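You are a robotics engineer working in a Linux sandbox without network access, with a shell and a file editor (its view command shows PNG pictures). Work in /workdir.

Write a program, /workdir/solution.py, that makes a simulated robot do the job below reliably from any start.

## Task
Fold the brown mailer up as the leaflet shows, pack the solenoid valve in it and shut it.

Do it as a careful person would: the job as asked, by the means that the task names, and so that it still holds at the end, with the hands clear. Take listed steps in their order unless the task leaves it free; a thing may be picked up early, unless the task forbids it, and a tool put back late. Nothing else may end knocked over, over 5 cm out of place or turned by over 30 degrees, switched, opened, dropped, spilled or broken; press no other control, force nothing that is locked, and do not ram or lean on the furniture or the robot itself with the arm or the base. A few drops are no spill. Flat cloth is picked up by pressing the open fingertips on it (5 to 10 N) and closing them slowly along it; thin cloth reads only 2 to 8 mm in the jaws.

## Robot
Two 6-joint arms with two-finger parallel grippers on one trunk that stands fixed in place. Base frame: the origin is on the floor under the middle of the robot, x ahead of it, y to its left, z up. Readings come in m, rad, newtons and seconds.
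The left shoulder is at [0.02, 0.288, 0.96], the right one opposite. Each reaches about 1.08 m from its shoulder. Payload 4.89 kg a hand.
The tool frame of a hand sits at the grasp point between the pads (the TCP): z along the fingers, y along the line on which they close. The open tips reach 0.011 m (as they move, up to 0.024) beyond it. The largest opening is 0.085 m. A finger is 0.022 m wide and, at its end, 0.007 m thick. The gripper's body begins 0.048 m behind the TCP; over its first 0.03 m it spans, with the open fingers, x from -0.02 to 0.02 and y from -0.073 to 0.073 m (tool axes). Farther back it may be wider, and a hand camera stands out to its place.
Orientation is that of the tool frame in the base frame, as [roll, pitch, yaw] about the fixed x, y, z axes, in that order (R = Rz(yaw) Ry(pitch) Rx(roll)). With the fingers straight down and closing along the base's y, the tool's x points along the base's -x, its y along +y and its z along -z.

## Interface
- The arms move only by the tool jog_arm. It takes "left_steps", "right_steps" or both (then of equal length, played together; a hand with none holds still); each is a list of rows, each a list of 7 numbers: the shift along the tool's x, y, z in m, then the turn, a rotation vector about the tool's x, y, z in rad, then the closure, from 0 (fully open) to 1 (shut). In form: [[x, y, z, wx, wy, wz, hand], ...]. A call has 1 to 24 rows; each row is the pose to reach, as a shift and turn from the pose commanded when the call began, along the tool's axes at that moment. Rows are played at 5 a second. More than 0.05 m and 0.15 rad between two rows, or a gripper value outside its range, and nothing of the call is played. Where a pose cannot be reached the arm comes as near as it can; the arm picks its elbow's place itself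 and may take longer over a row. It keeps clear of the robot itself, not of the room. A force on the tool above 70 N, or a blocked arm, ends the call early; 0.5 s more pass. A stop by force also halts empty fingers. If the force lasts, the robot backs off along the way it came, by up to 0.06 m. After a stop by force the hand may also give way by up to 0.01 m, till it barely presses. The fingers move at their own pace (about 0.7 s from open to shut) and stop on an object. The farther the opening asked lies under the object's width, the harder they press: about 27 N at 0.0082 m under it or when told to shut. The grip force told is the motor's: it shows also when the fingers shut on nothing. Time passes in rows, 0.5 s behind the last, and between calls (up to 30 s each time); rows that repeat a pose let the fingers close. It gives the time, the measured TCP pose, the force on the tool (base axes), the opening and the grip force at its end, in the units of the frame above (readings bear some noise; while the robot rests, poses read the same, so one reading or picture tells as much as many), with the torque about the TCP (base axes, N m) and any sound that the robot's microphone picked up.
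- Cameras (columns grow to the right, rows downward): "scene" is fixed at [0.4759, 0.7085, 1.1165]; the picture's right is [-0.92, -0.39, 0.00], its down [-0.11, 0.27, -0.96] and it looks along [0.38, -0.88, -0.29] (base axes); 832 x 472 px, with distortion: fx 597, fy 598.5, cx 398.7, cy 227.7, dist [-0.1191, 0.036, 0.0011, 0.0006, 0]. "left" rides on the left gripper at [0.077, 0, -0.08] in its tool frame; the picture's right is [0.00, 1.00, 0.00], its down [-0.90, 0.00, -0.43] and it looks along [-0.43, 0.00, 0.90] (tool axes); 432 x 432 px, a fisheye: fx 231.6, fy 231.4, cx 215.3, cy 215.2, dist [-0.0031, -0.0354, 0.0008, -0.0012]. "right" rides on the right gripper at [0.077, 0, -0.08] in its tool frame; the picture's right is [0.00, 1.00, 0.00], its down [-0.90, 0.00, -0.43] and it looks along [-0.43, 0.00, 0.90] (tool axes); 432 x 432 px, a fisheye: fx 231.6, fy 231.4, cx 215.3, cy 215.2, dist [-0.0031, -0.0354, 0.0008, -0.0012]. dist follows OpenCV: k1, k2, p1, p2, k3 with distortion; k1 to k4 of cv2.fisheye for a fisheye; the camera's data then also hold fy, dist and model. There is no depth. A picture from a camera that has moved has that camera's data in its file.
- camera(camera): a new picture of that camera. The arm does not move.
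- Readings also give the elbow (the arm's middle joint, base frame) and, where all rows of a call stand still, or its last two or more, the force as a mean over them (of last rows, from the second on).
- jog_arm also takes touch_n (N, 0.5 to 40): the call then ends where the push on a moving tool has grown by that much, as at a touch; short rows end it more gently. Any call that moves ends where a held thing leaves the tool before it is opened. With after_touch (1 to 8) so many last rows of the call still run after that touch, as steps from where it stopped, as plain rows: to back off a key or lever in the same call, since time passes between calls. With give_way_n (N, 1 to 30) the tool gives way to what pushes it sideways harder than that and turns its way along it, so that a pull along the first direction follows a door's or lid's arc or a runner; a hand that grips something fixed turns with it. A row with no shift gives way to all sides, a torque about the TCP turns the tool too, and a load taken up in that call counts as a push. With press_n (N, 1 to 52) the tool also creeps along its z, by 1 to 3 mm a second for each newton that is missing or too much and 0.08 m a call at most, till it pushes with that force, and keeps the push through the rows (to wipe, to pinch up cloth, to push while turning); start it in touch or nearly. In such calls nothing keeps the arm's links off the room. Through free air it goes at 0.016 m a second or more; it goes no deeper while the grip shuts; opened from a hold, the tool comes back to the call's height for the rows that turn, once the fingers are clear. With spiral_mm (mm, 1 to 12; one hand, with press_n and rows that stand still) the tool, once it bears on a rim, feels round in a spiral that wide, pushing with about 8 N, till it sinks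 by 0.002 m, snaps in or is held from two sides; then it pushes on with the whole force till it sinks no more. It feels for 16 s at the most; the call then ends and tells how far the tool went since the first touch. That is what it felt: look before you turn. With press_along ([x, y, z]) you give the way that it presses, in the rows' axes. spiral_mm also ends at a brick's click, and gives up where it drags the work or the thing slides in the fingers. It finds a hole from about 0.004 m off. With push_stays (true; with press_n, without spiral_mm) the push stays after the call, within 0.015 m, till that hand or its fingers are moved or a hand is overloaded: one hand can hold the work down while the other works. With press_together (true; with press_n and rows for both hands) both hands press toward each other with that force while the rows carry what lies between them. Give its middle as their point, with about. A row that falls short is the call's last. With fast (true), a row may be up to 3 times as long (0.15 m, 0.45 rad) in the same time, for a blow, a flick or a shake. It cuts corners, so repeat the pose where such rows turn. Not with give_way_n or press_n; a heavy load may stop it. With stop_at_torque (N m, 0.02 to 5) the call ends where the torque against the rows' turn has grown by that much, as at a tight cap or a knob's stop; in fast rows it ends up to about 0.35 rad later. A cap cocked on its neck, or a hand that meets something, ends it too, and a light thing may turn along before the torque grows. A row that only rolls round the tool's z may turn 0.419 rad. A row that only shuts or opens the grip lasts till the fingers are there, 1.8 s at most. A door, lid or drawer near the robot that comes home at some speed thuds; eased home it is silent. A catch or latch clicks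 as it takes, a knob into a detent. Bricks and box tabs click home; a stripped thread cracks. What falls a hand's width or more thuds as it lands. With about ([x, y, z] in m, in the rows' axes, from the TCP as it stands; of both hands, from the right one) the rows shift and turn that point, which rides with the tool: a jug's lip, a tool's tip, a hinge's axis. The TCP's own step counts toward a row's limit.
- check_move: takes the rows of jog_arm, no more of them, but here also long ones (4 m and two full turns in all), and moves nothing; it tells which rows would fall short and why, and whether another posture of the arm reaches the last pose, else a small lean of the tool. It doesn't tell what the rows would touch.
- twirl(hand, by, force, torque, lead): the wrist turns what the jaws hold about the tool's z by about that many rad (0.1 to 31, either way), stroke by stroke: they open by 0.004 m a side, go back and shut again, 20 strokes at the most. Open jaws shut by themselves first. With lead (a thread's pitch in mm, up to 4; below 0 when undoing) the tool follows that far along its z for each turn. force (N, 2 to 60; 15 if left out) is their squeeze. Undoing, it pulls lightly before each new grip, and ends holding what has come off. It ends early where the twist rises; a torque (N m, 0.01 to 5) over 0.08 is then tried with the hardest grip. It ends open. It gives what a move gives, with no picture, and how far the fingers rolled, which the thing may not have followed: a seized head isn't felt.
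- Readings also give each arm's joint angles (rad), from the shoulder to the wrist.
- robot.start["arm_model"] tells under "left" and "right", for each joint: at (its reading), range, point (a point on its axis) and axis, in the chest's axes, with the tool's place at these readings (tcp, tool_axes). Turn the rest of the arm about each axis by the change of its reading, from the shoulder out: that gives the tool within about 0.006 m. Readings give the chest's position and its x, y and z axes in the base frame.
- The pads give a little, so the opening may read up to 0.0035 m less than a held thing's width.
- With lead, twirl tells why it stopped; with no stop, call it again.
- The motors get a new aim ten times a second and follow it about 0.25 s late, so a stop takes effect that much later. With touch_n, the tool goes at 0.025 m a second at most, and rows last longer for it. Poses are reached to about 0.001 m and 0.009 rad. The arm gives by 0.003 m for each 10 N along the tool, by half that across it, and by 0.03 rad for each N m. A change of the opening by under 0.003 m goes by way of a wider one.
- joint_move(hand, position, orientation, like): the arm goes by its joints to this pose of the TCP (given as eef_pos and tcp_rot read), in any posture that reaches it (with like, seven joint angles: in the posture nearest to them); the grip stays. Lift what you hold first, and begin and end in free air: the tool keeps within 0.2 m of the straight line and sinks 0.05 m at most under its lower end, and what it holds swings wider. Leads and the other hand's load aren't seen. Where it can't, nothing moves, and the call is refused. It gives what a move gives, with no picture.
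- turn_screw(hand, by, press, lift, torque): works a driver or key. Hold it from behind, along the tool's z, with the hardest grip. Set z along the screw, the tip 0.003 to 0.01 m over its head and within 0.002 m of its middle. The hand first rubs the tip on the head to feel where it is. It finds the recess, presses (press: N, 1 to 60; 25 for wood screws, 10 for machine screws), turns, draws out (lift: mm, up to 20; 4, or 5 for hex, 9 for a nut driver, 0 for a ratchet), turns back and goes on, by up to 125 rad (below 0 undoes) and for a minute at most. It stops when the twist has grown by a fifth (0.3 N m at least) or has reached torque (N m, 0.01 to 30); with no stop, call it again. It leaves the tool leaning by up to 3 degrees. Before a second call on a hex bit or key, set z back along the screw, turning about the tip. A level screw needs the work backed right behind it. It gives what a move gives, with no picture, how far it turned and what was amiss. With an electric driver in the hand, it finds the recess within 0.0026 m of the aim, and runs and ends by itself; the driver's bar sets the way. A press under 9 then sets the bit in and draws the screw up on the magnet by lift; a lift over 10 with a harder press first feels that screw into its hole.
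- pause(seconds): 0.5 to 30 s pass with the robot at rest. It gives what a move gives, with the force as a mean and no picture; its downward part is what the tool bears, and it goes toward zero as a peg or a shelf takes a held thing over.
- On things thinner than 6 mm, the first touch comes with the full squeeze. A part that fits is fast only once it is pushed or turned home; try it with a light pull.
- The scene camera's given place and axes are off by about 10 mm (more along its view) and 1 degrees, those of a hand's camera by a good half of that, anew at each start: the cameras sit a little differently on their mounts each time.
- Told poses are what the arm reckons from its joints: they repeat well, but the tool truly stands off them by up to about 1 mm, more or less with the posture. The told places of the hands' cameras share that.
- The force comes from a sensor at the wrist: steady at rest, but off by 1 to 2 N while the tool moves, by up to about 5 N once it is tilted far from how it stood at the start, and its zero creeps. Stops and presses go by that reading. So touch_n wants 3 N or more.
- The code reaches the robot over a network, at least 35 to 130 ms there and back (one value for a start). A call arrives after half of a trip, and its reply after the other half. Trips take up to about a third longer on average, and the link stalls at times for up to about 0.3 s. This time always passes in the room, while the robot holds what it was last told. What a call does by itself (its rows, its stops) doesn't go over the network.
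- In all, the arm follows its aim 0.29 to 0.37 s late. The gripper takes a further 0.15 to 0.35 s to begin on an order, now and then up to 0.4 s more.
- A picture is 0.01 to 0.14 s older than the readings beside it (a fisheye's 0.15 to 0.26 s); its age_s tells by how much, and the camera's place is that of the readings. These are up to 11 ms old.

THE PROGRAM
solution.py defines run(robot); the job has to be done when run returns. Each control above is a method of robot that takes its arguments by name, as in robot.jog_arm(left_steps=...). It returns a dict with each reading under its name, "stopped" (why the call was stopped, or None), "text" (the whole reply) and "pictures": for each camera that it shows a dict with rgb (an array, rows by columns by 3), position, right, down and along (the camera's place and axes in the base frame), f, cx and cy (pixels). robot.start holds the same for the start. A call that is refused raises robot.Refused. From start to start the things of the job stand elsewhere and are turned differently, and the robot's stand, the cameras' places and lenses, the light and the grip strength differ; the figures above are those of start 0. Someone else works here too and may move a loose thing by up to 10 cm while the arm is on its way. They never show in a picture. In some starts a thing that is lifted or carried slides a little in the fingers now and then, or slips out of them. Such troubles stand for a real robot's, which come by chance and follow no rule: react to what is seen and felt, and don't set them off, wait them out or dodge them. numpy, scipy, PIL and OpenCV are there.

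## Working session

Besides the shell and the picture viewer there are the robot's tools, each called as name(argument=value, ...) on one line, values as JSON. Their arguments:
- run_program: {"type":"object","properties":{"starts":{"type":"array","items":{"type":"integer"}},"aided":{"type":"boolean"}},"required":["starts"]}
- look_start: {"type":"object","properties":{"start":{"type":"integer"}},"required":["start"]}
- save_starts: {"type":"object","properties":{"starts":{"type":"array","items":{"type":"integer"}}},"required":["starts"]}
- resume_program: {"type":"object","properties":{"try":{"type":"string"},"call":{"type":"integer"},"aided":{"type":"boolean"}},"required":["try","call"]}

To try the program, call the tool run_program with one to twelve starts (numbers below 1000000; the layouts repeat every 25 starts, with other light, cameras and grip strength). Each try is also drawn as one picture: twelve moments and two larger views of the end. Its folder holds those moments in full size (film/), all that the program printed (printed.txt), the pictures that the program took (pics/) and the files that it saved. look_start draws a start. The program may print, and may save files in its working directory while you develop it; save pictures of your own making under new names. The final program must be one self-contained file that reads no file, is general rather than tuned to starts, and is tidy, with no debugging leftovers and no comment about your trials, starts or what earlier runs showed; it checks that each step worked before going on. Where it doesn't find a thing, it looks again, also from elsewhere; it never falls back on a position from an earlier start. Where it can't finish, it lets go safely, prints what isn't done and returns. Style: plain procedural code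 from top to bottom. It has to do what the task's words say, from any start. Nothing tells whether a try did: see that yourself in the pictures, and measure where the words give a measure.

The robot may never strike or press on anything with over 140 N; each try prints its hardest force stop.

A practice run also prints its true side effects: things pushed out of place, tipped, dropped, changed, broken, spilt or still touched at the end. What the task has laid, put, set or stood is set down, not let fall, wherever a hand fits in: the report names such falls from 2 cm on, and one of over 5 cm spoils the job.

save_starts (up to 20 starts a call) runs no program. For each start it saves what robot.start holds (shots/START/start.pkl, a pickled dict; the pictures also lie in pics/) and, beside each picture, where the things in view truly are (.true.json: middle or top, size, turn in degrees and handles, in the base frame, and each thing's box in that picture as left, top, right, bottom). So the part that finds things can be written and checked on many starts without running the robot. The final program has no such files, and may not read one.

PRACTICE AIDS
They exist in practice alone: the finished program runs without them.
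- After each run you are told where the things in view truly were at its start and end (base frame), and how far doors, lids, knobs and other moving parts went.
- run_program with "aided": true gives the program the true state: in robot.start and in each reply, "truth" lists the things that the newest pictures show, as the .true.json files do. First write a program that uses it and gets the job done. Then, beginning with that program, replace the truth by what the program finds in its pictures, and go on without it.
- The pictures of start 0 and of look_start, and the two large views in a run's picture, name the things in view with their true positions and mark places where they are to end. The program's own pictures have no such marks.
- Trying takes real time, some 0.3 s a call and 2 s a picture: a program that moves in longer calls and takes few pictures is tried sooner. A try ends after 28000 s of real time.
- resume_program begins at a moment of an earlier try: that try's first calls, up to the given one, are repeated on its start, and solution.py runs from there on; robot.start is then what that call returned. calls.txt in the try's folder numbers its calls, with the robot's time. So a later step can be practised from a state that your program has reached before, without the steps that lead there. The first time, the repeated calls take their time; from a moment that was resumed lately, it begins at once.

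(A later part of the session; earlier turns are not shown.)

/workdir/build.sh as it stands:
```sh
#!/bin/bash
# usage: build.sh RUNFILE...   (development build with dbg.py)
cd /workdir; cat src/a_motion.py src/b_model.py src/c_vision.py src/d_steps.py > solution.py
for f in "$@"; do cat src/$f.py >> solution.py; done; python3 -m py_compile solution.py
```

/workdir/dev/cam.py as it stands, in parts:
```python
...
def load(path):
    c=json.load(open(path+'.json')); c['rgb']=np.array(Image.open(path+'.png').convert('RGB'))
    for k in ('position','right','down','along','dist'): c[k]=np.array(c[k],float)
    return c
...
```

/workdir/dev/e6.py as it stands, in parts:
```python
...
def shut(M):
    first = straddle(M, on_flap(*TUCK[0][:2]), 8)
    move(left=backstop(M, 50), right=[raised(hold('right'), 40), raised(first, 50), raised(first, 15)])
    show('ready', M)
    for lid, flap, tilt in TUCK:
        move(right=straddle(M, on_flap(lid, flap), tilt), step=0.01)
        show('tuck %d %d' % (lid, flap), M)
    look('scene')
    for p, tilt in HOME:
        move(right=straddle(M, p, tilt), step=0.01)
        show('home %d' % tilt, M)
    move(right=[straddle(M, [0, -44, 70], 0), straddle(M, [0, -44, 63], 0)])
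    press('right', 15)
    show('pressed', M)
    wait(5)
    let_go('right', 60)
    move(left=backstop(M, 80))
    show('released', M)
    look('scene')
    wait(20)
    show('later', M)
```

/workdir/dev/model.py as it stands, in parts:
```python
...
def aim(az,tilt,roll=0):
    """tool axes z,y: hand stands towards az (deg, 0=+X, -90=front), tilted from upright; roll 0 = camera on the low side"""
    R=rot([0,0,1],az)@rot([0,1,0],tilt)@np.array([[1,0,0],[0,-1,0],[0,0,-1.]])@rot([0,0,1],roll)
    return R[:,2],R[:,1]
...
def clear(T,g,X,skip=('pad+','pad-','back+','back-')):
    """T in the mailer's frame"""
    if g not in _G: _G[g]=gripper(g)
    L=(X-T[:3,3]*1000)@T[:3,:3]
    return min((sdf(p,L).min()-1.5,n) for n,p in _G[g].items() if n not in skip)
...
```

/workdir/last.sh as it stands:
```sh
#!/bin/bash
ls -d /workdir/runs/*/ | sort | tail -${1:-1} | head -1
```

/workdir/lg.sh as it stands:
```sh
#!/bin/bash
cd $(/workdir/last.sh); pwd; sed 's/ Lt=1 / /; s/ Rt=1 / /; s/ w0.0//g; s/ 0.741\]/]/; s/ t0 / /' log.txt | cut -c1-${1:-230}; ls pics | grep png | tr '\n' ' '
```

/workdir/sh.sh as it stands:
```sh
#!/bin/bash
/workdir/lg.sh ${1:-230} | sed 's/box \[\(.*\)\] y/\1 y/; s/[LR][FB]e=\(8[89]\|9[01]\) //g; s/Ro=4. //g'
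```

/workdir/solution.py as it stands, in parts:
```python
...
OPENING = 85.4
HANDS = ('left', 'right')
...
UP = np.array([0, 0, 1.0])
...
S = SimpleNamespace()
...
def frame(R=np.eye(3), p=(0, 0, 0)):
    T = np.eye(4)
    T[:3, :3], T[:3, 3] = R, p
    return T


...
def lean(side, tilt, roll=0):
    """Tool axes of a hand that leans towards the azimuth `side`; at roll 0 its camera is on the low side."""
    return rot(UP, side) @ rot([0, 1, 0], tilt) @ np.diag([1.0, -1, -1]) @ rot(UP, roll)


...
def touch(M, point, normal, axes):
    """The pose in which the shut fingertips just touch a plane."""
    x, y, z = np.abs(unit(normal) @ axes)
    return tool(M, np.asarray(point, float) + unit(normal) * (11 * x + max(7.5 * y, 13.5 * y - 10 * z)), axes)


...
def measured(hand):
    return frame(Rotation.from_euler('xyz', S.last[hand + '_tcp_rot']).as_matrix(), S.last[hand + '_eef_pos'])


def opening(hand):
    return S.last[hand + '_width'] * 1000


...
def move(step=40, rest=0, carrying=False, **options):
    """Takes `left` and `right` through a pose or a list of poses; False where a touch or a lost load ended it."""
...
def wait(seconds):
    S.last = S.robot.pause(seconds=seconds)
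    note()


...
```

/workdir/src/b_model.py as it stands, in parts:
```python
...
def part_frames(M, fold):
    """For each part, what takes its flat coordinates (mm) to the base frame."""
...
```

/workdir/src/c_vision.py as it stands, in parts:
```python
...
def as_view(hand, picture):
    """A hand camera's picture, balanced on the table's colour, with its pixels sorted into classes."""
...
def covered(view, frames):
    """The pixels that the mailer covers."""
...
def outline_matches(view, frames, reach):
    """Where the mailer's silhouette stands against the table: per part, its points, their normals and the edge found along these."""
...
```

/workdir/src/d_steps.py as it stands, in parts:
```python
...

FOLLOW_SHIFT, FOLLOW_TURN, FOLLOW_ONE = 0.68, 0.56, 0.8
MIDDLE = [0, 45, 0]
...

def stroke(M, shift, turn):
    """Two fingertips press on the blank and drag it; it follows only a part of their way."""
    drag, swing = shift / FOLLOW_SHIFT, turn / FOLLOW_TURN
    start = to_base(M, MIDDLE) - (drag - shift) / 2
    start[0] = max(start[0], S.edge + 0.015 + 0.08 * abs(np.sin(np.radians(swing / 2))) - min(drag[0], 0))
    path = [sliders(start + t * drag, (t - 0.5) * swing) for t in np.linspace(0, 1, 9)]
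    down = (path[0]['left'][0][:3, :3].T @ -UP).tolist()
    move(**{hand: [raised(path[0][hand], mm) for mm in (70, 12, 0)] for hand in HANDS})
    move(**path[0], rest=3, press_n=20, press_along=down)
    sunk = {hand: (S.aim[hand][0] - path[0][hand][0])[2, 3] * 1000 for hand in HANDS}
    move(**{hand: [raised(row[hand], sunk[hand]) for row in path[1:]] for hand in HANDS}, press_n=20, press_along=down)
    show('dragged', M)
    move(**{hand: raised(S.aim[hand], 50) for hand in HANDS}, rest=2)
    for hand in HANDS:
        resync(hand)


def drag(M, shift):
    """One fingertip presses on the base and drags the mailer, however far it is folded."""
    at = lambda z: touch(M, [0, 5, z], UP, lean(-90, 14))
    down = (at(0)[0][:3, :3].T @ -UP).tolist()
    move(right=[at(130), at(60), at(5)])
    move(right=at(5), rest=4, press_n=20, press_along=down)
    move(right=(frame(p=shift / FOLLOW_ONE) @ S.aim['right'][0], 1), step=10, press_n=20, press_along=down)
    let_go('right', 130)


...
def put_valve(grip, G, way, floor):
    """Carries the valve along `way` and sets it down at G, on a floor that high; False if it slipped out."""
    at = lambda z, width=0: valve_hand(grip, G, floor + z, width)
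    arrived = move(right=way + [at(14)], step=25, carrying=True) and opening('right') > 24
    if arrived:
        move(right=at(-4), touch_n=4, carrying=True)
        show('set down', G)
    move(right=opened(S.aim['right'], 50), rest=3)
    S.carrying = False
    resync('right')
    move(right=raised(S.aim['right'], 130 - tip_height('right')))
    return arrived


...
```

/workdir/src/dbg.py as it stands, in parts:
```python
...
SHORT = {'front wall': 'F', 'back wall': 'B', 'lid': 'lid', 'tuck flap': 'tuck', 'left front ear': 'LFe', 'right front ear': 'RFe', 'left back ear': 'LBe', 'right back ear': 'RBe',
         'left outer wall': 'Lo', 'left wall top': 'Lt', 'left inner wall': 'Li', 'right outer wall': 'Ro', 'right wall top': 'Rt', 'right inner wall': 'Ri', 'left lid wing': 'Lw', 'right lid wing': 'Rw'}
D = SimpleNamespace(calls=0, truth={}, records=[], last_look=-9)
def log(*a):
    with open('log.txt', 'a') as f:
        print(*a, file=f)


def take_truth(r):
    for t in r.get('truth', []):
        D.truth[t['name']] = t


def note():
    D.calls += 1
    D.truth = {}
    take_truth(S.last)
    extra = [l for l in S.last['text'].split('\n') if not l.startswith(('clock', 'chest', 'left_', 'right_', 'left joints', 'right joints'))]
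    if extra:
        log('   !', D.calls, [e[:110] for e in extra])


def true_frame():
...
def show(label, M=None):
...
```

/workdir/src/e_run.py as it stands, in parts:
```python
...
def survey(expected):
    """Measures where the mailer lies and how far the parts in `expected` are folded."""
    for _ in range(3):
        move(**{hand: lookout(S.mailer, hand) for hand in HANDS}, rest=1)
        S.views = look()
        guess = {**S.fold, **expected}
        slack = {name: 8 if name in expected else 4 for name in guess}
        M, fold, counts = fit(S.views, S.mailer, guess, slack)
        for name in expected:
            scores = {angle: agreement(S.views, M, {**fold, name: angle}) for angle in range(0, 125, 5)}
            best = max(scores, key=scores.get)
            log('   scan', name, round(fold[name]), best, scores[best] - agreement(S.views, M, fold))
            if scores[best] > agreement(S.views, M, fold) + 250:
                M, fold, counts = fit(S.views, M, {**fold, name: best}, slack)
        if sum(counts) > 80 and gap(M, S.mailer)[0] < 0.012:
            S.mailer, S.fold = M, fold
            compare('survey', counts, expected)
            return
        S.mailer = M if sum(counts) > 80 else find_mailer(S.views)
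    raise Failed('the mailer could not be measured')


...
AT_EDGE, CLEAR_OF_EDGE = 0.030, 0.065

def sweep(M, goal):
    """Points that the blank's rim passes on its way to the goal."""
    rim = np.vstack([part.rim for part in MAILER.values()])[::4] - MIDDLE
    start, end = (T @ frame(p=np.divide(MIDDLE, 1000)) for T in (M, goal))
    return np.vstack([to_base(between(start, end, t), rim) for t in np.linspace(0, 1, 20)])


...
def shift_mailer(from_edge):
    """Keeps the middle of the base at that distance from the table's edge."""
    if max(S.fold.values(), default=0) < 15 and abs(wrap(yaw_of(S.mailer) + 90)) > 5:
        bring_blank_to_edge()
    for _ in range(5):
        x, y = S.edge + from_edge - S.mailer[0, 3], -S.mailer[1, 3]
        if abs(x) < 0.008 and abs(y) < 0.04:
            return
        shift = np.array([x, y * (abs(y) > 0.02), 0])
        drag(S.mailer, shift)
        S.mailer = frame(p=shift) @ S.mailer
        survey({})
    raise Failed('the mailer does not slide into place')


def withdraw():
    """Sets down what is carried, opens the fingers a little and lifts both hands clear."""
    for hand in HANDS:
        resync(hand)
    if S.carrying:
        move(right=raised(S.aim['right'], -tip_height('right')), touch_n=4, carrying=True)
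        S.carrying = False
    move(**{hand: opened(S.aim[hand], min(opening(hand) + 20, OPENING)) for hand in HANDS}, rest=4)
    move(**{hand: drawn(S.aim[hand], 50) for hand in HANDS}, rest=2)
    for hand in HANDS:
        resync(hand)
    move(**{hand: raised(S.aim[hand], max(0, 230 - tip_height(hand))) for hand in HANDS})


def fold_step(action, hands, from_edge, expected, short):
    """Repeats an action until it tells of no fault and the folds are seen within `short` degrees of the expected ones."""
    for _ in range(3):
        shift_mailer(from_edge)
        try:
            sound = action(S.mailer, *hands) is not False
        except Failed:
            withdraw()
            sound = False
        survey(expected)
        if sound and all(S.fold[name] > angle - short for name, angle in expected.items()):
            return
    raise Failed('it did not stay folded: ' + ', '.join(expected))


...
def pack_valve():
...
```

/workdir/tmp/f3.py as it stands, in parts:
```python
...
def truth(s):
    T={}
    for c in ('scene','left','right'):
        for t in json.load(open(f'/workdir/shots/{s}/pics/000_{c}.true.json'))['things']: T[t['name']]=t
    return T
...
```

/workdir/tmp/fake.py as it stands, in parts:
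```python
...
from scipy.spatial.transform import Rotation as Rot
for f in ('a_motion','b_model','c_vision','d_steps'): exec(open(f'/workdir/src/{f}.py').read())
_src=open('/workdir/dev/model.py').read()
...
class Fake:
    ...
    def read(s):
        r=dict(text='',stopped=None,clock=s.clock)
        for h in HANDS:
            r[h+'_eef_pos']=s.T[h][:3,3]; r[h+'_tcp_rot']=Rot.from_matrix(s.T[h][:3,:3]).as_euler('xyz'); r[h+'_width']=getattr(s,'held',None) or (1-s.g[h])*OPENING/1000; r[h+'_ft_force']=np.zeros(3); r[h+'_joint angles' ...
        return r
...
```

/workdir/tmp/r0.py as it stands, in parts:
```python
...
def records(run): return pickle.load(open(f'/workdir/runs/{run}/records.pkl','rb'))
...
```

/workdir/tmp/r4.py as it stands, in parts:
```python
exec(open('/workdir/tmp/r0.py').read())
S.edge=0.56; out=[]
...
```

View /workdir/runs/036_start5/film.png

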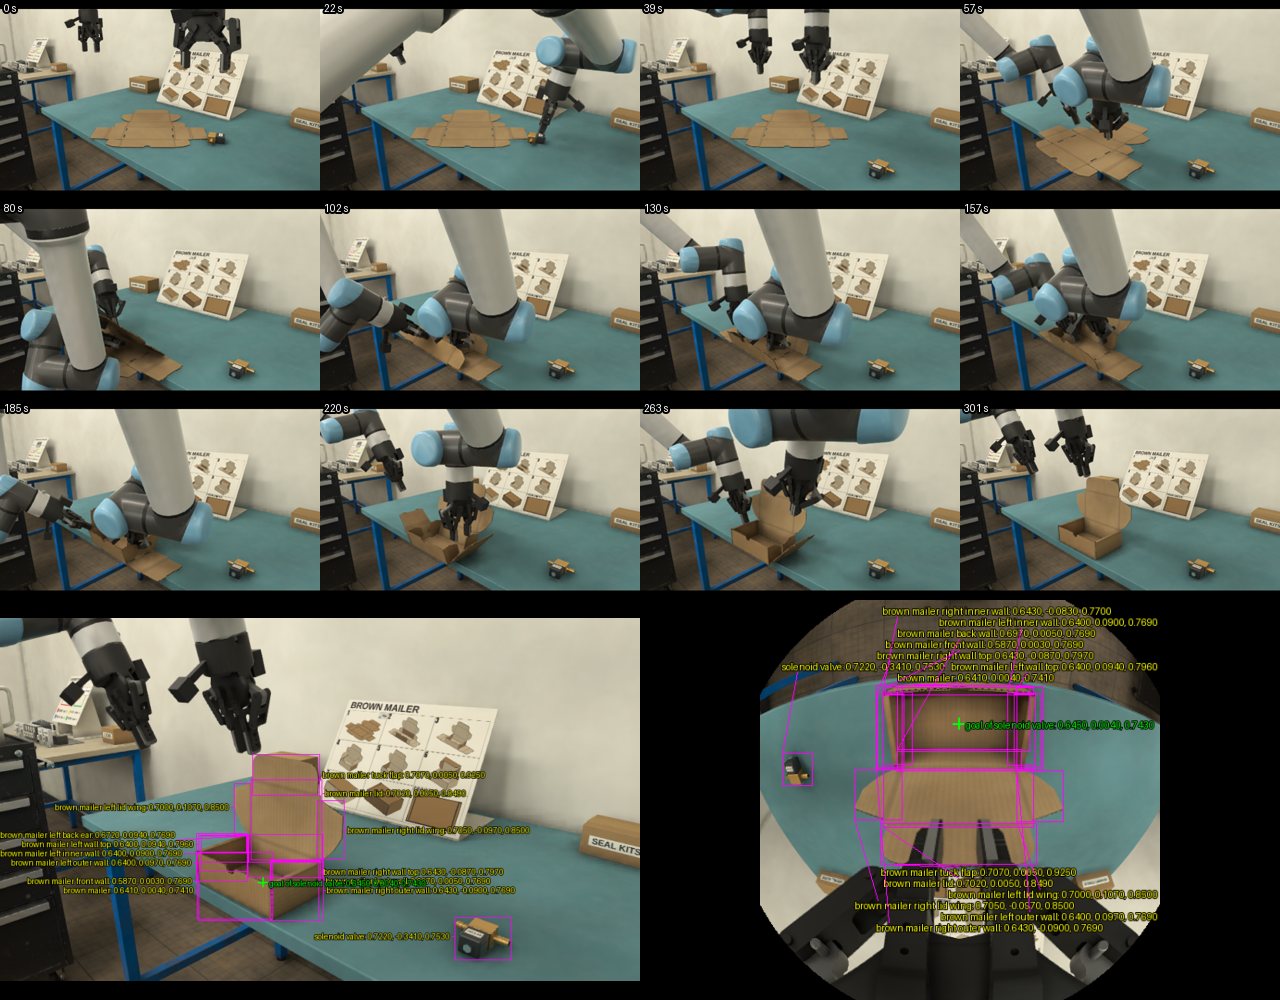

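```bash
cd /workdir && cat > res.py <<'E'
#!/usr/bin/env python3
# usage: res.py RUN CALL < steps   builds solution.py that resumes with the state of RUN just after CALL
import sys, pickle, subprocess, textwrap, numpy as np, glob
run, call = sys.argv[1], int(sys.argv[2])
recs = pickle.load(open(f'/workdir/runs/{run}/records.pkl', 'rb'))
r = next((r for r in recs if r['call'] > call), recs[-1])
body = sys.stdin.read()
src = f'''

def run(robot):
    S.robot, S.clicks, S.carrying, S.fold = robot, 0, False, { {k: round(float(v), 1) for k, v in r['fold'].items()} }
    D.calls = {call}
    wait(0.5)
    S.aim = {{hand: (measured(hand), 1 if opening(hand) < 1 else 1 - opening(hand) / OPENING) for hand in HANDS}}
    S.mounts = {{h: np.array(v) for h, v in { {h: np.round(v, 3).tolist() for h, v in r['mounts'].items()} }.items()}}
    S.mailer, S.edge, S.views = np.array({r['mailer'].tolist()}), {r['edge']}, []
    try:
{textwrap.indent(body, ' ' * 8)}
        print('finished')
    except (Failed, robot.Refused) as trouble:
        print('Not done', trouble)
'''
open('/workdir/src/r.py', 'w').write(src)
subprocess.run(['./build.sh', 'e_run', 'r', 'dbg'], cwd='/workdir')
E
chmod +x res.py
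python3 - <<'E'
p='/workdir/src/d_steps.py'; s=open(p).read()
s=s.replace("""        move(right=at(-4), touch_n=4, carrying=True)
""","""        move(right=at(-1.5), touch_n=12, carrying=True)
""")
s=s.replace("""    move(right=(frame(p=shift / FOLLOW_ONE) @ S.aim['right'][0], 1), step=10, press_n=20, press_along=down)
""","""    show('pressed', M)
    move(right=(frame(p=shift / FOLLOW_ONE) @ S.aim['right'][0], 1), step=10, press_n=20, press_along=down)
    show('dragged', M)
""")
open(p,'w').write(s)
p='/workdir/src/dbg.py'; s=open(p).read()
s=s.replace("""if not l.startswith(('clock',""","""if not l.startswith(('stops so far', 'clock',""").replace("""        log('   !', D.calls, [e[:110] for e in extra])""","""        log('   !', D.calls, [e[:110] for e in extra], *([h[0], np.round(S.last[h + '_ft_force']), np.round(S.last[h + '_torque'], 1)] for h in HANDS if S.last['stopped']))""")
open(p,'w').write(s)
E
ls runs/036_start5/film runs/036_start5/pics | head -40; cat dev/model.py | sed -n 1,60p
```

```text
runs/036_start5/film:
00_0s.png
01_22s.png
02_39s.png
03_57s.png
04_80s.png
05_102s.png
06_130s.png
07_157s.png
08_185s.png
09_220s.png
10_263s.png
11_301s.png

runs/036_start5/pics:
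000_left.json
000_left.png
000_right.json
000_right.png
000_scene.json
000_scene.png
002_left.json
002_left.png
003_right.json
003_right.png
006_left.json
006_left.png
007_right.json
007_right.png
009_left.json
009_left.png
010_right.json
010_right.png
013_left.json
013_left.png
014_right.json
014_right.png
018_right.json
018_right.png
031_left.json
import pickle, numpy as np, cv2
from PIL import Image
exec(open('/workdir/dev/base.py').read()); exec(open('/workdir/dev/card.py').read())
AM = pickle.load(open('/workdir/shots/0/start.pkl','rb'))['arm_model']
J=[0,1,3,4,5,6]
def fk(hand,q):
    m=AM[hand]; T=np.eye(4); pts=[]; axs=[]
    for k,j in enumerate(J):
        p=np.array(m['point'][j])+[0,0,.96]; a=unit(m['axis'][j])
        pts.append(T[:3,:3]@p+T[:3,3]); axs.append(T[:3,:3]@a)
        R=Rot.from_rotvec(a*(q[k]-m['at'][j])).as_matrix()
        T=T@frame(R,p-R@p)
    A=Rot.from_matrix(np.array(m['tool_axes']).T).as_matrix()
    return T@frame(A,np.array(m['tcp'])+[0,0,.96]),np.array(pts),np.array(axs)
def home(hand): return np.array(AM[hand]['at'])[J]
def ik(hand,T,q=None):
    q=home(hand) if q is None else q.copy(); rg=np.array(AM[hand]['range'])[J]
    for it in range(80):
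        F,p,a=fk(hand,q)
        e=np.r_[T[:3,3]-F[:3,3],0.3*Rot.from_matrix(T[:3,:3]@F[:3,:3].T).as_rotvec()]
        if np.linalg.norm(e)<1e-4: break
        Jm=np.vstack([np.cross(a,F[:3,3]-p).T,0.3*a.T])
        d=Jm.T@np.linalg.solve(Jm@Jm.T+1e-4*np.eye(6),e)
        q=np.clip(q+d*min(1,0.25/np.abs(d).max()),rg[:,0],rg[:,1])
    return q,np.linalg.norm(e)
def box(x,y,z): return ('box',frame(np.eye(3),[np.mean(x),np.mean(y),np.mean(z)]),np.abs([x[1]-x[0],y[1]-y[0],z[1]-z[0]])/2)
def bar(a,b,hx,t):
    a=np.array([0,*a]);b=np.array([0,*b]);z=unit(b-a);x=np.array([1.,0,0])
    return ('box',frame(np.column_stack([x,np.cross(z,x),z]),(a+b)/2),np.array([hx,t,np.linalg.norm(b-a)/2+t*0.6]))
def gripper(g):
    h=42.7*(1-g); t=tip_reach(g)*1000; P={}
    th=np.arctan2(37,44)-np.arctan2(h-5.7,t-11+44)
    for s,n in((1,'+'),(-1,'-')):
        P['pad'+n]=box((-11,11),(s*h,s*(h+7.5)),(t-37.5,t))
        P['back'+n]=box((-7.5,7.5),(s*(h+7.5),s*(h+13.5)),(t-42,t-6))
        P['knuckle'+n]=bar((s*(h+9),t-44.5),(s*(h+25.5),t-51),13.5,6)
        P['spring'+n]=bar((s*13.2,-77),(s*(h+7.5),t-44.5),18,6)
        P['coupler'+n]=bar((s*(h+25.5),t-51),(s*(30.6+31.5*np.cos(th)+4.1*np.sin(th)),-83+31.5*np.sin(th)-4.1*np.cos(th)),13.5,7)
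    P['palm']=box((-20,20),(-28,28),(-78,-48)); P['body']=box((-30,30),(-42,42),(-100,-72))
    P['cyl']=('cyl',frame(np.eye(3),[0,0,-195]),np.array([40,40,100]))
    c=frame(rot([0,1,0],-25.5),[84,0,-94]); P['camera']=('box',c,np.array([16,16,16]))
    P['strut']=('box',frame(rot([0,1,0],-28),[55,0,-115]),np.array([28,5,5]))
    P['bbox']=box((-56,-37),(-20,20),(-125,-85))
    return P
def cyl(a,b,r):
    z=unit(b-a);x=unit(np.cross(z,[0.3,0.5,0.81]))
    return ('cyl',frame(np.column_stack([x,np.cross(z,x),z]),(a+b)/2),np.array([r,r,np.linalg.norm(b-a)/2]))
def mm(T): T=T.copy(); T[:3,3]*=1000; return T
def arm(hand,T,g,q):
    P={n:(k,mm(T)@F,s) for n,(k,F,s) in gripper(g).items()}
    _,p,a=fk(hand,q); p=p*1000
    w=p[5]+unit(p[5]-mm(T)[:3,3])*100
    P['w2']=cyl(w,p[4]+unit(p[4]-w)*55,40)
    P['w1']=cyl(p[4],p[3]+unit(p[3]-p[4])*58,42)
    P['fore']=cyl(p[3],p[2],43)
    P['upper']=cyl(p[2]+a[1]*0+ (p[1]-p[2])@a[1]*a[1],p[1],58)
    return P
def samples(prim,d=3.0):
    k,F,s=prim
    if k=='box':
```

```bash
cd /workdir && ./res.py 036_start5 146 <<'E'
survey({'right outer wall': 90, 'right wall top': 88, 'right inner wall': 91, 'front wall': 88, 'back wall': 88})
pack_valve()
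E
```

```text
(no output)
```

resume_program(try="036_start5", call=146, aided=true)

```text
start 5: the program ran to its end; ended at 325 s after 26 calls; force stops 0; side effects: none; picture: runs/037_start5/film.png
truly, at the start (base frame, m): brown mailer middle [0.745, 0.013, 0.741], turned -48.0 degrees; solenoid valve middle [0.851, -0.205, 0.753], turned -155.0 degrees; brown mailer inside top [0.748, 0.016, 0.743], turned -48.0 degrees; brown mailer left back ear middle [0.728, 0.151, 0.741], turned to 0.0 degrees (shut 90.0, open 0.0); brown mailer left lid wing middle [0.797, 0.197, 0.741], turned to 0.0 degrees (shut 90.0, open 0.0); brown mailer left inner wall middle [0.623, 0.149, 0.741], turned to 0.0 degrees (shut 90.0, open 0.0); brown mailer left wall top middle [0.643, 0.126, 0.741], turned to 0.0 degrees (shut 90.0, open 0.0); brown mailer left outer wall middle [0.664, 0.103, 0.741], turned to -0.0 degrees (shut 90.0, open 0.0); brown mailer right front ear middle [0.761, -0.125, 0.741], turned to -0.0 degrees (shut 90.0, open 0.0); brown mailer lid middle [0.865, 0.121, 0.741], turned to -0.0 degrees (shut 90.0, open 0.0); brown mailer front wall middle [0.684, -0.041, 0.741], turned to 0.0 degrees (shut 90.0, open 0.0); brown mailer back wall middle [0.805, 0.068, 0.741], turned to -0.0 degrees (shut 90.0, open 0.0); brown mailer left front ear middle [0.609, 0.044, 0.741], turned to -0.0 degrees (shut 90.0, open 0.0); brown mailer tuck flap middle [0.921, 0.172, 0.741], turned to -0.0 degrees (shut 90.0, open 0.0); brown mailer right outer wall middle [0.826, -0.077, 0.741], turned to -0.0 degrees (shut 90.0, open 0.0); brown mailer right wall top middle [0.846, -0.1, 0.741], turned to 0.0 degrees (shut 90.0, open 0.0)
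truly, at the end (base frame, m): brown mailer middle [0.65, 0.007, 0.741], turned -89.0 degrees; solenoid valve middle [0.648, 0.009, 0.756], turned 91.0 degrees; brown mailer inside top [0.654, 0.007, 0.743], turned -89.0 degrees; brown mailer right lid wing middle [0.712, -0.094, 0.85], turned to -0.9 degrees (shut 90.0, open 0.0); brown mailer left lid wing middle [0.709, 0.11, 0.85], turned to 1.2 degrees (shut 90.0, open 0.0); brown mailer right wall top middle [0.651, -0.083, 0.797], turned to 89.4 degrees (shut 90.0, open 0.0); brown mailer left wall top middle [0.649, 0.097, 0.796], turned to 93.8 degrees (shut 90.0, open 0.0); brown mailer right outer wall middle [0.651, -0.086, 0.769], turned to 89.5 degrees (shut 90.0, open 0.0); brown mailer left outer wall middle [0.649, 0.101, 0.769], turned to 89.5 degrees (shut 90.0, open 0.0); brown mailer right inner wall middle [0.651, -0.079, 0.77], turned to 89.9 degrees (shut 90.0, open 0.0); brown mailer left inner wall middle [0.649, 0.094, 0.769], turned to 85.4 degrees (shut 90.0, open 0.0); brown mailer tuck flap middle [0.715, 0.008, 0.925], turned to 0.8 degrees (shut 90.0, open 0.0); brown mailer lid middle [0.711, 0.008, 0.849], turned to 0.1 degrees (shut 90.0, open 0.0); brown mailer front wall middle [0.596, 0.007, 0.769], turned to 89.3 degrees (shut 90.0, open 0.0); brown mailer back wall middle [0.706, 0.008, 0.769], turned to 86.4 degrees (shut 90.0, open 0.0)
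truly, parts that move: brown mailer left back ear turns from 90 (shut) to 0 (open) degrees: 0 at the start, -1.2 to 153.5 on the way, 89.4 at the end; brown mailer left lid wing turns from 90 (shut) to 0 (open) degrees: 0 at the start, 0 to 1.4 on the way, 1.2 at the end; brown mailer left inner wall turns from 90 (shut) to 0 (open) degrees: 0 at the start, 0 to 110.7 on the way, 85.4 at the end; brown mailer left wall top turns from 90 (shut) to 0 (open) degrees: 0 at the start, 0 to 99 on the way, 93.8 at the end; brown mailer left outer wall turns from 90 (shut) to 0 (open) degrees: -0 at the start, -0 to 90.5 on the way, 89.5 at the end; brown mailer right front ear turns from 90 (shut) to 0 (open) degrees: -0 at the start, -0 to 156.7 on the way, 89.5 at the end; brown mailer lid turns from 90 (shut) to 0 (open) degrees: -0 at the start, -12.7 to 4.8 on the way, 0.1 at the end; brown mailer front wall turns from 90 (shut) to 0 (open) degrees: 0 at the start, -0.9 to 133.4 on the way, 89.3 at the end
finished
```

```bash
cd /workdir && ./sh.sh 260
```

```text
/workdir/runs/037_start5
   scan right outer wall 90 95 3.0
   scan right wall top 88 75 0.0
   scan right inner wall 91 0 0.0
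   scan front wall 87 90 4.5
   scan back wall 86 85 28.0
[150 291s] == survey at 0.029,0.004,-89.3 err -0.4,-0.7,0.1 B=86 F=87 LFe=82/90 LBe=97/89 RBe=96/89 Ro=90/90 Lt=75/95 Li=95/85 Rt=88/89 Ri=91/90 [151, 162]
[152 297s] pressed: 0.61, 0.004, y-89 F=89 B=86 Lo=90 Lt=95 Li=85 Ro=90 Rt=89 Ri=90 | r -0,4,4.4 F3,-3,15 w0
[153 298s] dragged: 0.65, 0.007, y-89 F=89 B=86 Lo=90 Lt=94 Li=85 Ro=90 Rt=89 Ri=90 | r -1,48,4.4 F0,-8,21 w0
[157 302s] == survey at 0.069,0.008,-89.1 err -1.0,-0.0,0.1 LFe=82/90 LBe=97/89 RFe=83/90 RBe=96/89 Lt=73/94 Li=96/85 [289, 308]
valve score 0.82
valve score 0.81
[162 311s] gripped: 0.65, 0.007, y-89 F=89 B=86 Lo=90 Lt=94 Li=85 Ro=90 | r 0,10,6.1 F-0,-0,1 w30
[165 318s] set down: 0.65, 0.007, y-89 F=89 B=86 Lo=90 Lt=94 Li=85 Ro=90 Rt=89 Ri=90 | r -1,0,8.9 F2,1,3 w30
coil area 676
[172 325s] == survey at 0.069,0.008,-89.1 err -0.8,-0.0,0.1 LFe=82/90 LBe=96/89 RFe=82/90 RBe=96/89 Lt=70/94 Li=96/85 [293, 312]
182_left.png 183_right.png 190_left.png 191_right.png 193_right.png 204_right.png 206_left.png 207_right.png 
```

```bash
cd /workdir && ./res.py 036_start5 150 <<'E'
log(robot.start['text'])
show('start', S.mailer)
M = S.mailer
down = (touch(M, [0, 5, 0], UP, lean(-90, 14))[0][:3, :3].T @ -UP).tolist()
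log(S.last['text'])
E
sed -i 's/^    wait(0.5)$/    log(robot.start["text"]); wait(0.5)/' solution.py; grep -n "wait(0.5)" solution.py
```

```text
1071:    log(robot.start["text"]); wait(0.5)
```

resume_program(try="036_start5", call=151, aided=true)

```text
start 5: the program ran to its end; ended at 297 s after 1 calls; force stops 1, the hardest at 70 N; side effects: mailer is still touched; picture: runs/038_start5/film.png
truly, at the start (base frame, m): brown mailer middle [0.745, 0.013, 0.741], turned -48.0 degrees; solenoid valve middle [0.851, -0.205, 0.753], turned -155.0 degrees; brown mailer inside top [0.748, 0.016, 0.743], turned -48.0 degrees; brown mailer left back ear middle [0.728, 0.151, 0.741], turned to 0.0 degrees (shut 90.0, open 0.0); brown mailer left lid wing middle [0.797, 0.197, 0.741], turned to 0.0 degrees (shut 90.0, open 0.0); brown mailer left inner wall middle [0.623, 0.149, 0.741], turned to 0.0 degrees (shut 90.0, open 0.0); brown mailer left wall top middle [0.643, 0.126, 0.741], turned to 0.0 degrees (shut 90.0, open 0.0); brown mailer left outer wall middle [0.664, 0.103, 0.741], turned to -0.0 degrees (shut 90.0, open 0.0); brown mailer right front ear middle [0.761, -0.125, 0.741], turned to -0.0 degrees (shut 90.0, open 0.0); brown mailer lid middle [0.865, 0.121, 0.741], turned to -0.0 degrees (shut 90.0, open 0.0); brown mailer front wall middle [0.684, -0.041, 0.741], turned to 0.0 degrees (shut 90.0, open 0.0); brown mailer back wall middle [0.805, 0.068, 0.741], turned to -0.0 degrees (shut 90.0, open 0.0); brown mailer left front ear middle [0.609, 0.044, 0.741], turned to -0.0 degrees (shut 90.0, open 0.0); brown mailer tuck flap middle [0.921, 0.172, 0.741], turned to -0.0 degrees (shut 90.0, open 0.0); brown mailer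 right outer wall middle [0.826, -0.077, 0.741], turned to -0.0 degrees (shut 90.0, open 0.0); brown mailer right wall top middle [0.846, -0.1, 0.741], turned to 0.0 degrees (shut 90.0, open 0.0)
truly, at the end (base frame, m): brown mailer middle [0.641, 0.006, 0.741], turned -89.0 degrees; solenoid valve middle [0.722, -0.341, 0.753], turned 90.0 degrees; brown mailer inside top [0.645, 0.006, 0.743], turned -89.0 degrees; brown mailer back wall middle [0.697, 0.007, 0.769], turned to 86.4 degrees (shut 90.0, open 0.0); brown mailer front wall middle [0.587, 0.005, 0.769], turned to 89.3 degrees (shut 90.0, open 0.0); brown mailer right inner wall middle [0.643, -0.08, 0.77], turned to 89.9 degrees (shut 90.0, open 0.0); brown mailer left inner wall middle [0.64, 0.093, 0.769], turned to 85.3 degrees (shut 90.0, open 0.0); brown mailer right outer wall middle [0.643, -0.087, 0.769], turned to 89.5 degrees (shut 90.0, open 0.0); brown mailer right wall top middle [0.643, -0.084, 0.797], turned to 89.4 degrees (shut 90.0, open 0.0); brown mailer left outer wall middle [0.64, 0.1, 0.769], turned to 89.5 degrees (shut 90.0, open 0.0); brown mailer left wall top middle [0.64, 0.096, 0.796], turned to 93.9 degrees (shut 90.0, open 0.0); brown mailer lid middle [0.702, 0.007, 0.849], turned to -0.2 degrees (shut 90.0, open 0.0); brown mailer right lid wing middle [0.704, -0.095, 0.85], turned to -0.9 degrees (shut 90.0, open 0.0); brown mailer left lid wing middle [0.7, 0.109, 0.85], turned to 1.2 degrees (shut 90.0, open 0.0); brown mailer tuck flap middle [0.707, 0.007, 0.925], turned to 0.8 degrees (shut 90.0, open 0.0)
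truly, parts that move: brown mailer left back ear turns from 90 (shut) to 0 (open) degrees: 0 at the start, 0 to 89.4 on the way, 89.4 at the end; brown mailer left lid wing turns from 90 (shut) to 0 (open) degrees: 0 at the start, 0 to 1.2 on the way, 1.2 at the end; brown mailer left inner wall turns from 90 (shut) to 0 (open) degrees: 0 at the start, 0 to 85.3 on the way, 85.3 at the end; brown mailer left wall top turns from 90 (shut) to 0 (open) degrees: 0 at the start, 0 to 95.1 on the way, 93.9 at the end; brown mailer left outer wall turns from 90 (shut) to 0 (open) degrees: -0 at the start, -0 to 89.5 on the way, 89.5 at the end; brown mailer right front ear turns from 90 (shut) to 0 (open) degrees: -0 at the start, -0 to -0 on the way, -0 at the end; brown mailer lid turns from 90 (shut) to 0 (open) degrees: -0 at the start, -1.3 to -0 on the way, -0.2 at the end; brown mailer front wall turns from 90 (shut) to 0 (open) degrees: 0 at the start, 0 to 89.3 on the way, 89.3 at the end
finished
```

```bash
cd /workdir && cat $(./last.sh)/log.txt | grep -v "^left\|^chest" | cut -c1-300 | head -30
```

```text
clock: 296.1
right_eef_pos: [0.6426, 0.0054, 0.7684]
right_tcp_rot: [-3.142, 0.246, -3.122]
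right_ft_force: [-0.2, -0.9, 2.0]
right_torque: [0.01, 0.03, 0.02]
right_width: 0.0
right_grasp_force: 23.6
right_joint angles: [0.48, 0.764, 0.0, 1.621, 2.609, 1.679, 0.45]
right_elbow: [0.3179, -0.278, 1.2669]
right joints allow a turn about the tool's z of: [2.618, -3.491]
stops so far: 1, the hardest at 70 N
stopped in row 5 (right hand): the force on the tool passed its limit at 70 N (the readings are from after the stop); the commanded pose is now the measured one
clock: 296.1
right_eef_pos: [0.6426, 0.0054, 0.7684]
right_tcp_rot: [-3.142, 0.246, -3.122]
right_ft_force: [-0.2, -0.9, 2.0]
right_torque: [0.01, 0.03, 0.02]
right_width: 0.0
right_grasp_force: 23.6
right_joint angles: [0.48, 0.764, 0.0, 1.621, 2.609, 1.679, 0.45]
right_elbow: [0.3179, -0.278, 1.2669]
right joints allow a turn about the tool's z of: [2.618, -3.491]
stops so far: 1, the hardest at 70 N
stopped in row 5 (right hand): the force on the tool passed its limit at 70 N (the readings are from after the stop); the commanded pose is now the measured one
[151 297s] start: box [0.641, 0.006, 0.741] y-89 F=89 B=86 LBe=89 Lo=90 Lt=94 Li=85 Ro=90 Rt=89 Ri=90 | r -6,39,4.9 F1,0,1 w0
clock: 297.2
right_eef_pos: [0.6426, 0.0055, 0.7684]
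right_tcp_rot: [-3.142, 0.248, -3.122]
right_ft_force: [0.2, -0.4, 1.2]
right_mean force: [0.17, -0.7, 1.33]
```

```bash
cd /workdir && python3 - <<'E'
p='/workdir/src/d_steps.py'; s=open(p).read()
s=s.replace("""    move(right=at(5), rest=4, press_n=20, press_along=down)""","""    move(right=at(5), rest=4, press_n=12, press_along=down)""")
s=s.replace("""step=10, press_n=20, press_along=down)
    show('dragged', M)
    let_go""","""step=10, press_n=12, press_along=down)
    show('dragged', M)
    let_go""").replace("0.68, 0.56, 0.8","0.68, 0.56, 0.85")
open(p,'w').write(s)
p='/workdir/src/e_run.py'; s=open(p).read()
old=s[s.index("def withdraw():"):s.index("def fold_step(")]
s=s.replace(old,"")
new=old+'''def attempt(action, *arguments):
    """Whether an action went well; where an arm is stopped on the way, the hands are lifted clear."""
    try:
        return action(*arguments) is not False
    except Failed:
        withdraw()
        return False


'''
s=s.replace("def sweep(M, goal):",new+"def sweep(M, goal):")
s=s.replace("""        try:
            sound = action(S.mailer, *hands) is not False
        except Failed:
            withdraw()
            sound = False
""","""        sound = attempt(action, S.mailer, *hands)
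""")
s=s.replace("        stroke(M, shift, turn)\n","        attempt(stroke, M, shift, turn)\n").replace("        drag(S.mailer, shift)\n","        attempt(drag, S.mailer, shift)\n")
s=s.replace("""            S.mailer, S.fold = M, fold
""","""            S.mailer = M
            S.fold.update({name: fold[name] for name in expected})
""")
open(p,'w').write(s)
E
tail -4 runs/037_start5/calls.txt
./res.py 037_start5 170 <<'E'
S.fold.update({n: 90 for n in S.fold if 'ear' in n or 'top' in n or 'inner' in n})
survey({})
for hand in HANDS:
    fold_step(fold_wing, [hand], CLEAR_OF_EDGE, {hand + ' wing': 93}, 12)
fold_step(crease_flap, [], CLEAR_OF_EDGE, {'lid': 24, 'tuck flap': 54}, 14)
fold_step(shut_lid, [], CLEAR_OF_EDGE, {'lid': 91, 'tuck flap': 90}, 6)
wait(30)
show('end')
E
```

```text
169 322.8 s camera
170 324.7 s jog_arm
171 324.7 s camera
172 324.8 s camera
```

resume_program(try="037_start5", call=170, aided=true)

```text
start 5: the program ran to its end; ended at 506 s after 74 calls; force stops 0; side effects: none; picture: runs/039_start5/film.png
truly, at the start (base frame, m): brown mailer middle [0.745, 0.013, 0.741], turned -48.0 degrees; solenoid valve middle [0.851, -0.205, 0.753], turned -155.0 degrees; brown mailer inside top [0.748, 0.016, 0.743], turned -48.0 degrees; brown mailer left back ear middle [0.728, 0.151, 0.741], turned to 0.0 degrees (shut 90.0, open 0.0); brown mailer left lid wing middle [0.797, 0.197, 0.741], turned to 0.0 degrees (shut 90.0, open 0.0); brown mailer left inner wall middle [0.623, 0.149, 0.741], turned to 0.0 degrees (shut 90.0, open 0.0); brown mailer left wall top middle [0.643, 0.126, 0.741], turned to 0.0 degrees (shut 90.0, open 0.0); brown mailer left outer wall middle [0.664, 0.103, 0.741], turned to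 -0.0 degrees (shut 90.0, open 0.0); brown mailer right front ear middle [0.761, -0.125, 0.741], turned to -0.0 degrees (shut 90.0, open 0.0); brown mailer lid middle [0.865, 0.121, 0.741], turned to -0.0 degrees (shut 90.0, open 0.0); brown mailer front wall middle [0.684, -0.041, 0.741], turned to 0.0 degrees (shut 90.0, open 0.0); brown mailer back wall middle [0.805, 0.068, 0.741], turned to -0.0 degrees (shut 90.0, open 0.0); brown mailer left front ear middle [0.609, 0.044, 0.741], turned to -0.0 degrees (shut 90.0, open 0.0); brown mailer tuck flap middle [0.921, 0.172, 0.741], turned to -0.0 degrees (shut 90.0, open 0.0); brown mailer right outer wall middle [0.826, -0.077, 0.741], turned to -0.0 degrees (shut 90.0, open 0.0); brown mailer right wall top middle [0.846, -0.1, 0.741], turned to 0.0 degrees (shut 90.0, open 0.0)
truly, at the end (base frame, m): brown mailer middle [0.639, 0.008, 0.741], turned -87.0 degrees; brown mailer left wall top middle [0.635, 0.098, 0.796], turned to 93.7 degrees (shut 90.0, open 0.0); brown mailer right wall top middle [0.643, -0.082, 0.797], turned to 89.3 degrees (shut 90.0, open 0.0); brown mailer left outer wall middle [0.635, 0.102, 0.769], turned to 89.5 degrees (shut 90.0, open 0.0); brown mailer right outer wall middle [0.643, -0.085, 0.769], turned to 89.5 degrees (shut 90.0, open 0.0); brown mailer left lid wing middle [0.636, 0.089, 0.774], turned to 94.4 degrees (shut 90.0, open 0.0); brown mailer right lid wing middle [0.643, -0.072, 0.774], turned to 94.5 degrees (shut 90.0, open 0.0); brown mailer left inner wall middle [0.635, 0.095, 0.769], turned to 85.5 degrees (shut 90.0, open 0.0); brown mailer right inner wall middle [0.643, -0.078, 0.77], turned to 90.0 degrees (shut 90.0, open 0.0); brown mailer lid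 middle [0.639, 0.008, 0.794], turned to 91.2 degrees (shut 90.0, open 0.0); brown mailer front wall middle [0.585, 0.006, 0.769], turned to 89.1 degrees (shut 90.0, open 0.0); brown mailer tuck flap middle [0.588, 0.006, 0.768], turned to 88.4 degrees (shut 90.0, open 0.0)
truly, parts that move: brown mailer left back ear turns from 90 (shut) to 0 (open) degrees: 0 at the start, 0 to 89.5 on the way, 89.5 at the end; brown mailer left lid wing turns from 90 (shut) to 0 (open) degrees: 0 at the start, 0 to 163.2 on the way, 94.4 at the end; brown mailer left inner wall turns from 90 (shut) to 0 (open) degrees: 0 at the start, 0 to 85.5 on the way, 85.5 at the end; brown mailer left wall top turns from 90 (shut) to 0 (open) degrees: 0 at the start, 0 to 95.1 on the way, 93.7 at the end; brown mailer left outer wall turns from 90 (shut) to 0 (open) degrees: -0 at the start, -0 to 89.8 on the way, 89.5 at the end; brown mailer right front ear turns from 90 (shut) to 0 (open) degrees: -0 at the start, -0 to -0 on the way, -0 at the end; brown mailer lid turns from 90 (shut) to 0 (open) degrees: -0 at the start, -2.2 to 91.2 on the way, 91.2 at the end; brown mailer front wall turns from 90 (shut) to 0 (open) degrees: 0 at the start, 0 to 89.3 on the way, 89.1 at the end
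Not done it did not stay folded: lid, tuck flap
```

```bash
cd /workdir && ./sh.sh 260
```

```text
/workdir/runs/039_start5
[174 327s] == survey at 0.069,0.008,-89.1 err -0.8,-0.1,0.2 [290, 298]
[176 333s] pinched: 0.649, 0.007, y-89 F=89 B=86 lid=4 Lo=90 Lt=94 Li=85 Ro=90 Rt=89 Ri=90 | l -115,81,116.4 F-1,1,0 w0 | r 35,56,148.4 F-0,-0,0 w3
[178 341s] wing: 0.647, 0.006, 0.742 y-89 F=89 B=86 lid=3 Lo=90 Lt=94 Li=85 Ro=90 Rt=89 Ri=90 Lw=163 | l -53,38,116.1 F-1,-1,0 w0 | r 35,56,148.4 F2,1,0 w3
   scan left wing 100 105 9.0
[183 349s] == survey at 0.067,0.007,-88.7 err -0.1,-0.1,0.2 Lw=100/95 [330, 282]
[185 355s] pinched: 0.647, 0.007, y-89 F=89 B=86 lid=4 Lo=90 Lt=94 Li=85 Ro=90 Rt=89 Ri=90 Lw=95 | l -35,57,147.6 F-1,1,0 w3 | r 115,81,115.7 F0,-0,0 w0
[187 364s] wing: 0.646, 0.007, 0.742 y-89 F=89 B=86 lid=3 Lo=90 Lt=94 Li=85 Ro=90 Rt=89 Ri=90 Lw=94 Rw=163 | l -35,56,147.4 F-2,2,-0 w3 | r 52,37,116.5 F1,-2,1 w0
   scan right wing 98 105 14.0
[192 372s] == survey at 0.065,0.008,-88.4 err -0.5,-0.3,0.5 Rw=98/95 [339, 320]
[195 381s] flap pinched: 0.646, 0.007, y-89 F=89 B=86 lid=5 Lo=90 Lt=94 Li=85 Ro=90 Rt=89 Ri=90 Lw=94 Rw=95 | l -88,-25,57.7 F-1,-4,21 w0
[197 387s] flap: 0.648, 0.007, 0.742 y-88 F=89 B=85 tuck=98 Lo=90 Lt=94 Li=85 Ro=90 Rt=89 Ri=90 Lw=94 Rw=95 | l -88,-23,57.6 F-0,0,20 w0
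   scan lid 22 20 -444.0
   scan tuck flap 53 55 -12.5
[207 404s] == survey at 0.067,0.009,-88.1 err -1.0,-0.2,-0.0 lid=22/22 tuck=53/54 [418, 404]
[210 416s] tucked: 0.646, 0.008, y-88 F=89 B=91 lid=60 tuck=111 Lo=90 Lt=94 Li=86 Ro=90 Rt=89 Ri=90 Lw=94 Rw=95 | l -1,64,42.4 F-1,4,-0 w0 | r -1,-27,77.9 F-0,-2,4 w45
[213 426s] shut: 0.645, 0.008, y-88 F=89 B=91 lid=91 tuck=88 Lo=90 Lt=94 Li=86 Ro=90 Rt=89 Ri=90 Lw=94 Rw=94 | l -0,64,42.4 F-1,1,0 w0 | r -1,-37,54.4 F2,-2,12 w44
   scan lid 84 85 16.0
   scan tuck flap 86 90 0.0
[219 438s] == survey at 0.064,0.009,-87.9 err -0.8,-0.4,0.2 lid=84/91 tuck=86/88 [427, 425]
[222 450s] tucked: 0.642, 0.008, y-88 F=89 B=91 lid=91 tuck=88 Lo=90 Lt=94 Li=86 Ro=90 Rt=89 Ri=90 Lw=94 Rw=94 | l -0,64,42.6 F-0,1,0 w0 | r 0,-25,76.0 F-0,0,1 w44
[225 459s] shut: 0.642, 0.008, y-88 F=89 B=91 lid=91 tuck=88 Lo=90 Lt=94 Li=86 Ro=90 Rt=89 Ri=90 Lw=94 Rw=94 | l -0,64,42.8 F-1,2,-0 w0 | r 0,-35,54.1 F3,-3,12 w45
   ! 226 ['stopped in row 3 (right hand): the held thing left the tool; the commanded pose is now the measured one'] ['l', array([1., 0., 1.]), array([-0. ,  0. , -0.1])] ['r', array([-0., -1.,  0.]), array([ 0.1, -0. ,  0. ])]
   scan lid 84 85 15.0
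   scan tuck flap 86 90 0.0
[232 472s] == survey at 0.061,0.009,-87.7 err -0.9,-0.4,0.3 lid=84/91 tuck=86/88 [433, 426]
[235 484s] tucked: 0.64, 0.008, y-88 F=89 B=91 lid=91 tuck=88 Lo=90 Lt=94 Li=86 Ro=90 Rt=89 Ri=90 Lw=94 Rw=94 | l -0,64,42.2 F-1,2,0 w0 | r 0,-25,77.1 F0,0,1 w44
[238 494s] shut: 0.64, 0.008, y-88 F=89 B=91 lid=91 tuck=88 Lo=90 Lt=94 Li=86 Ro=90 Rt=89 Ri=90 Lw=94 Rw=94 | l -0,64,42.6 F-1,2,-0 w0 | r 0,-36,54.1 F3,-3,13 w44
   scan lid 83 85 23.0
   scan tuck flap 87 90 0.0
[244 506s] == survey at 0.058,0.009,-87.4 err -1.1,-0.1,-0.1 lid=83/91 tuck=87/88 [432, 424]
210_left.png 211_right.png 220_left.png 221_right.png 230_left.png 231_right.png 246_left.png 248_right.png 260_left.png 261_right.png 274_left.png 275_right.png 288_left.png 289_right.png 
```

```bash
cd /workdir && cat > tmp/rec.py <<'E'
import pickle, numpy as np, cv2, sys
for f in ('a_motion','b_model','c_vision','d_steps','e_run','dbg'): exec(open(f'/workdir/src/{f}.py').read())
def log(*a): print(*a)
def load(run):
    return pickle.load(open(f'/workdir/runs/{run}/records.pkl','rb'))
def view_of(r):
    S.last=r['last']; S.mounts=r['mounts']; S.edge=r['edge']
    v=as_view(r['hand'],r['pic']); v.rgb=r['pic']['rgb']; return v
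def truth_of(rs):
    D.truth={}
    for r in rs: take_truth({'truth':r['truth'] or []})
    fold={n.replace('lid wing','wing'):D.truth['brown mailer '+n]['now'] for n in SHORT if 'brown mailer '+n in D.truth}
    return true_frame(),fold
def overlay(v,M,fold,k=2,match=True):
    im=cv2.resize(v.rgb,None,fx=k,fy=k,interpolation=cv2.INTER_CUBIC)
    fr=part_frames(M,fold); m=covered(v,fr)
    for c in cv2.findContours(m,cv2.RETR_LIST,cv2.CHAIN_APPROX_NONE)[0]:
        for p in c[::4,0]: cv2.circle(im,(int(p[0]*k+k/2),int(p[1]*k+k/2)),0,(255,255,0),-1)
    if match:
        for name,pts,n,f in outline_matches(v,fr,5):
            for p in f: cv2.circle(im,(int(p[0]*k+k/2),int(p[1]*k+k/2)),1,(255,0,0) if name in('lid','tuck flap') else (0,0,255),-1)
    return im
def save(name,ims): cv2.imwrite('/workdir/tmp/'+name,cv2.cvtColor(np.hstack(ims),cv2.COLOR_RGB2BGR))
E
cat > tmp/a.py <<'E'
exec(open('/workdir/tmp/rec.py').read())
R=load('039_start5'); rs=R[-2:]
vs=[view_of(r) for r in rs]; M,f=truth_of(rs); fold={**rs[0]['fold'],**f}; print(fold)
save('a.png',[overlay(v,M,fold,3)[150:900,250:1050] for v in vs])
E
python3 tmp/a.py
```

```text
{'back wall': 91.4, 'front wall': 89.1, 'left front ear': 90, 'left back ear': 89.5, 'right front ear': 90, 'right back ear': 90, 'left outer wall': 89.5, 'right outer wall': 89.5, 'left wall top': 93.7, 'left inner wall': 85.5, 'right wall top': 89.3, 'right inner wall': 90.0, 'left wing': 94.4, 'right wing': 94.5, 'lid': 91.2, 'tuck flap': 88.4}
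```

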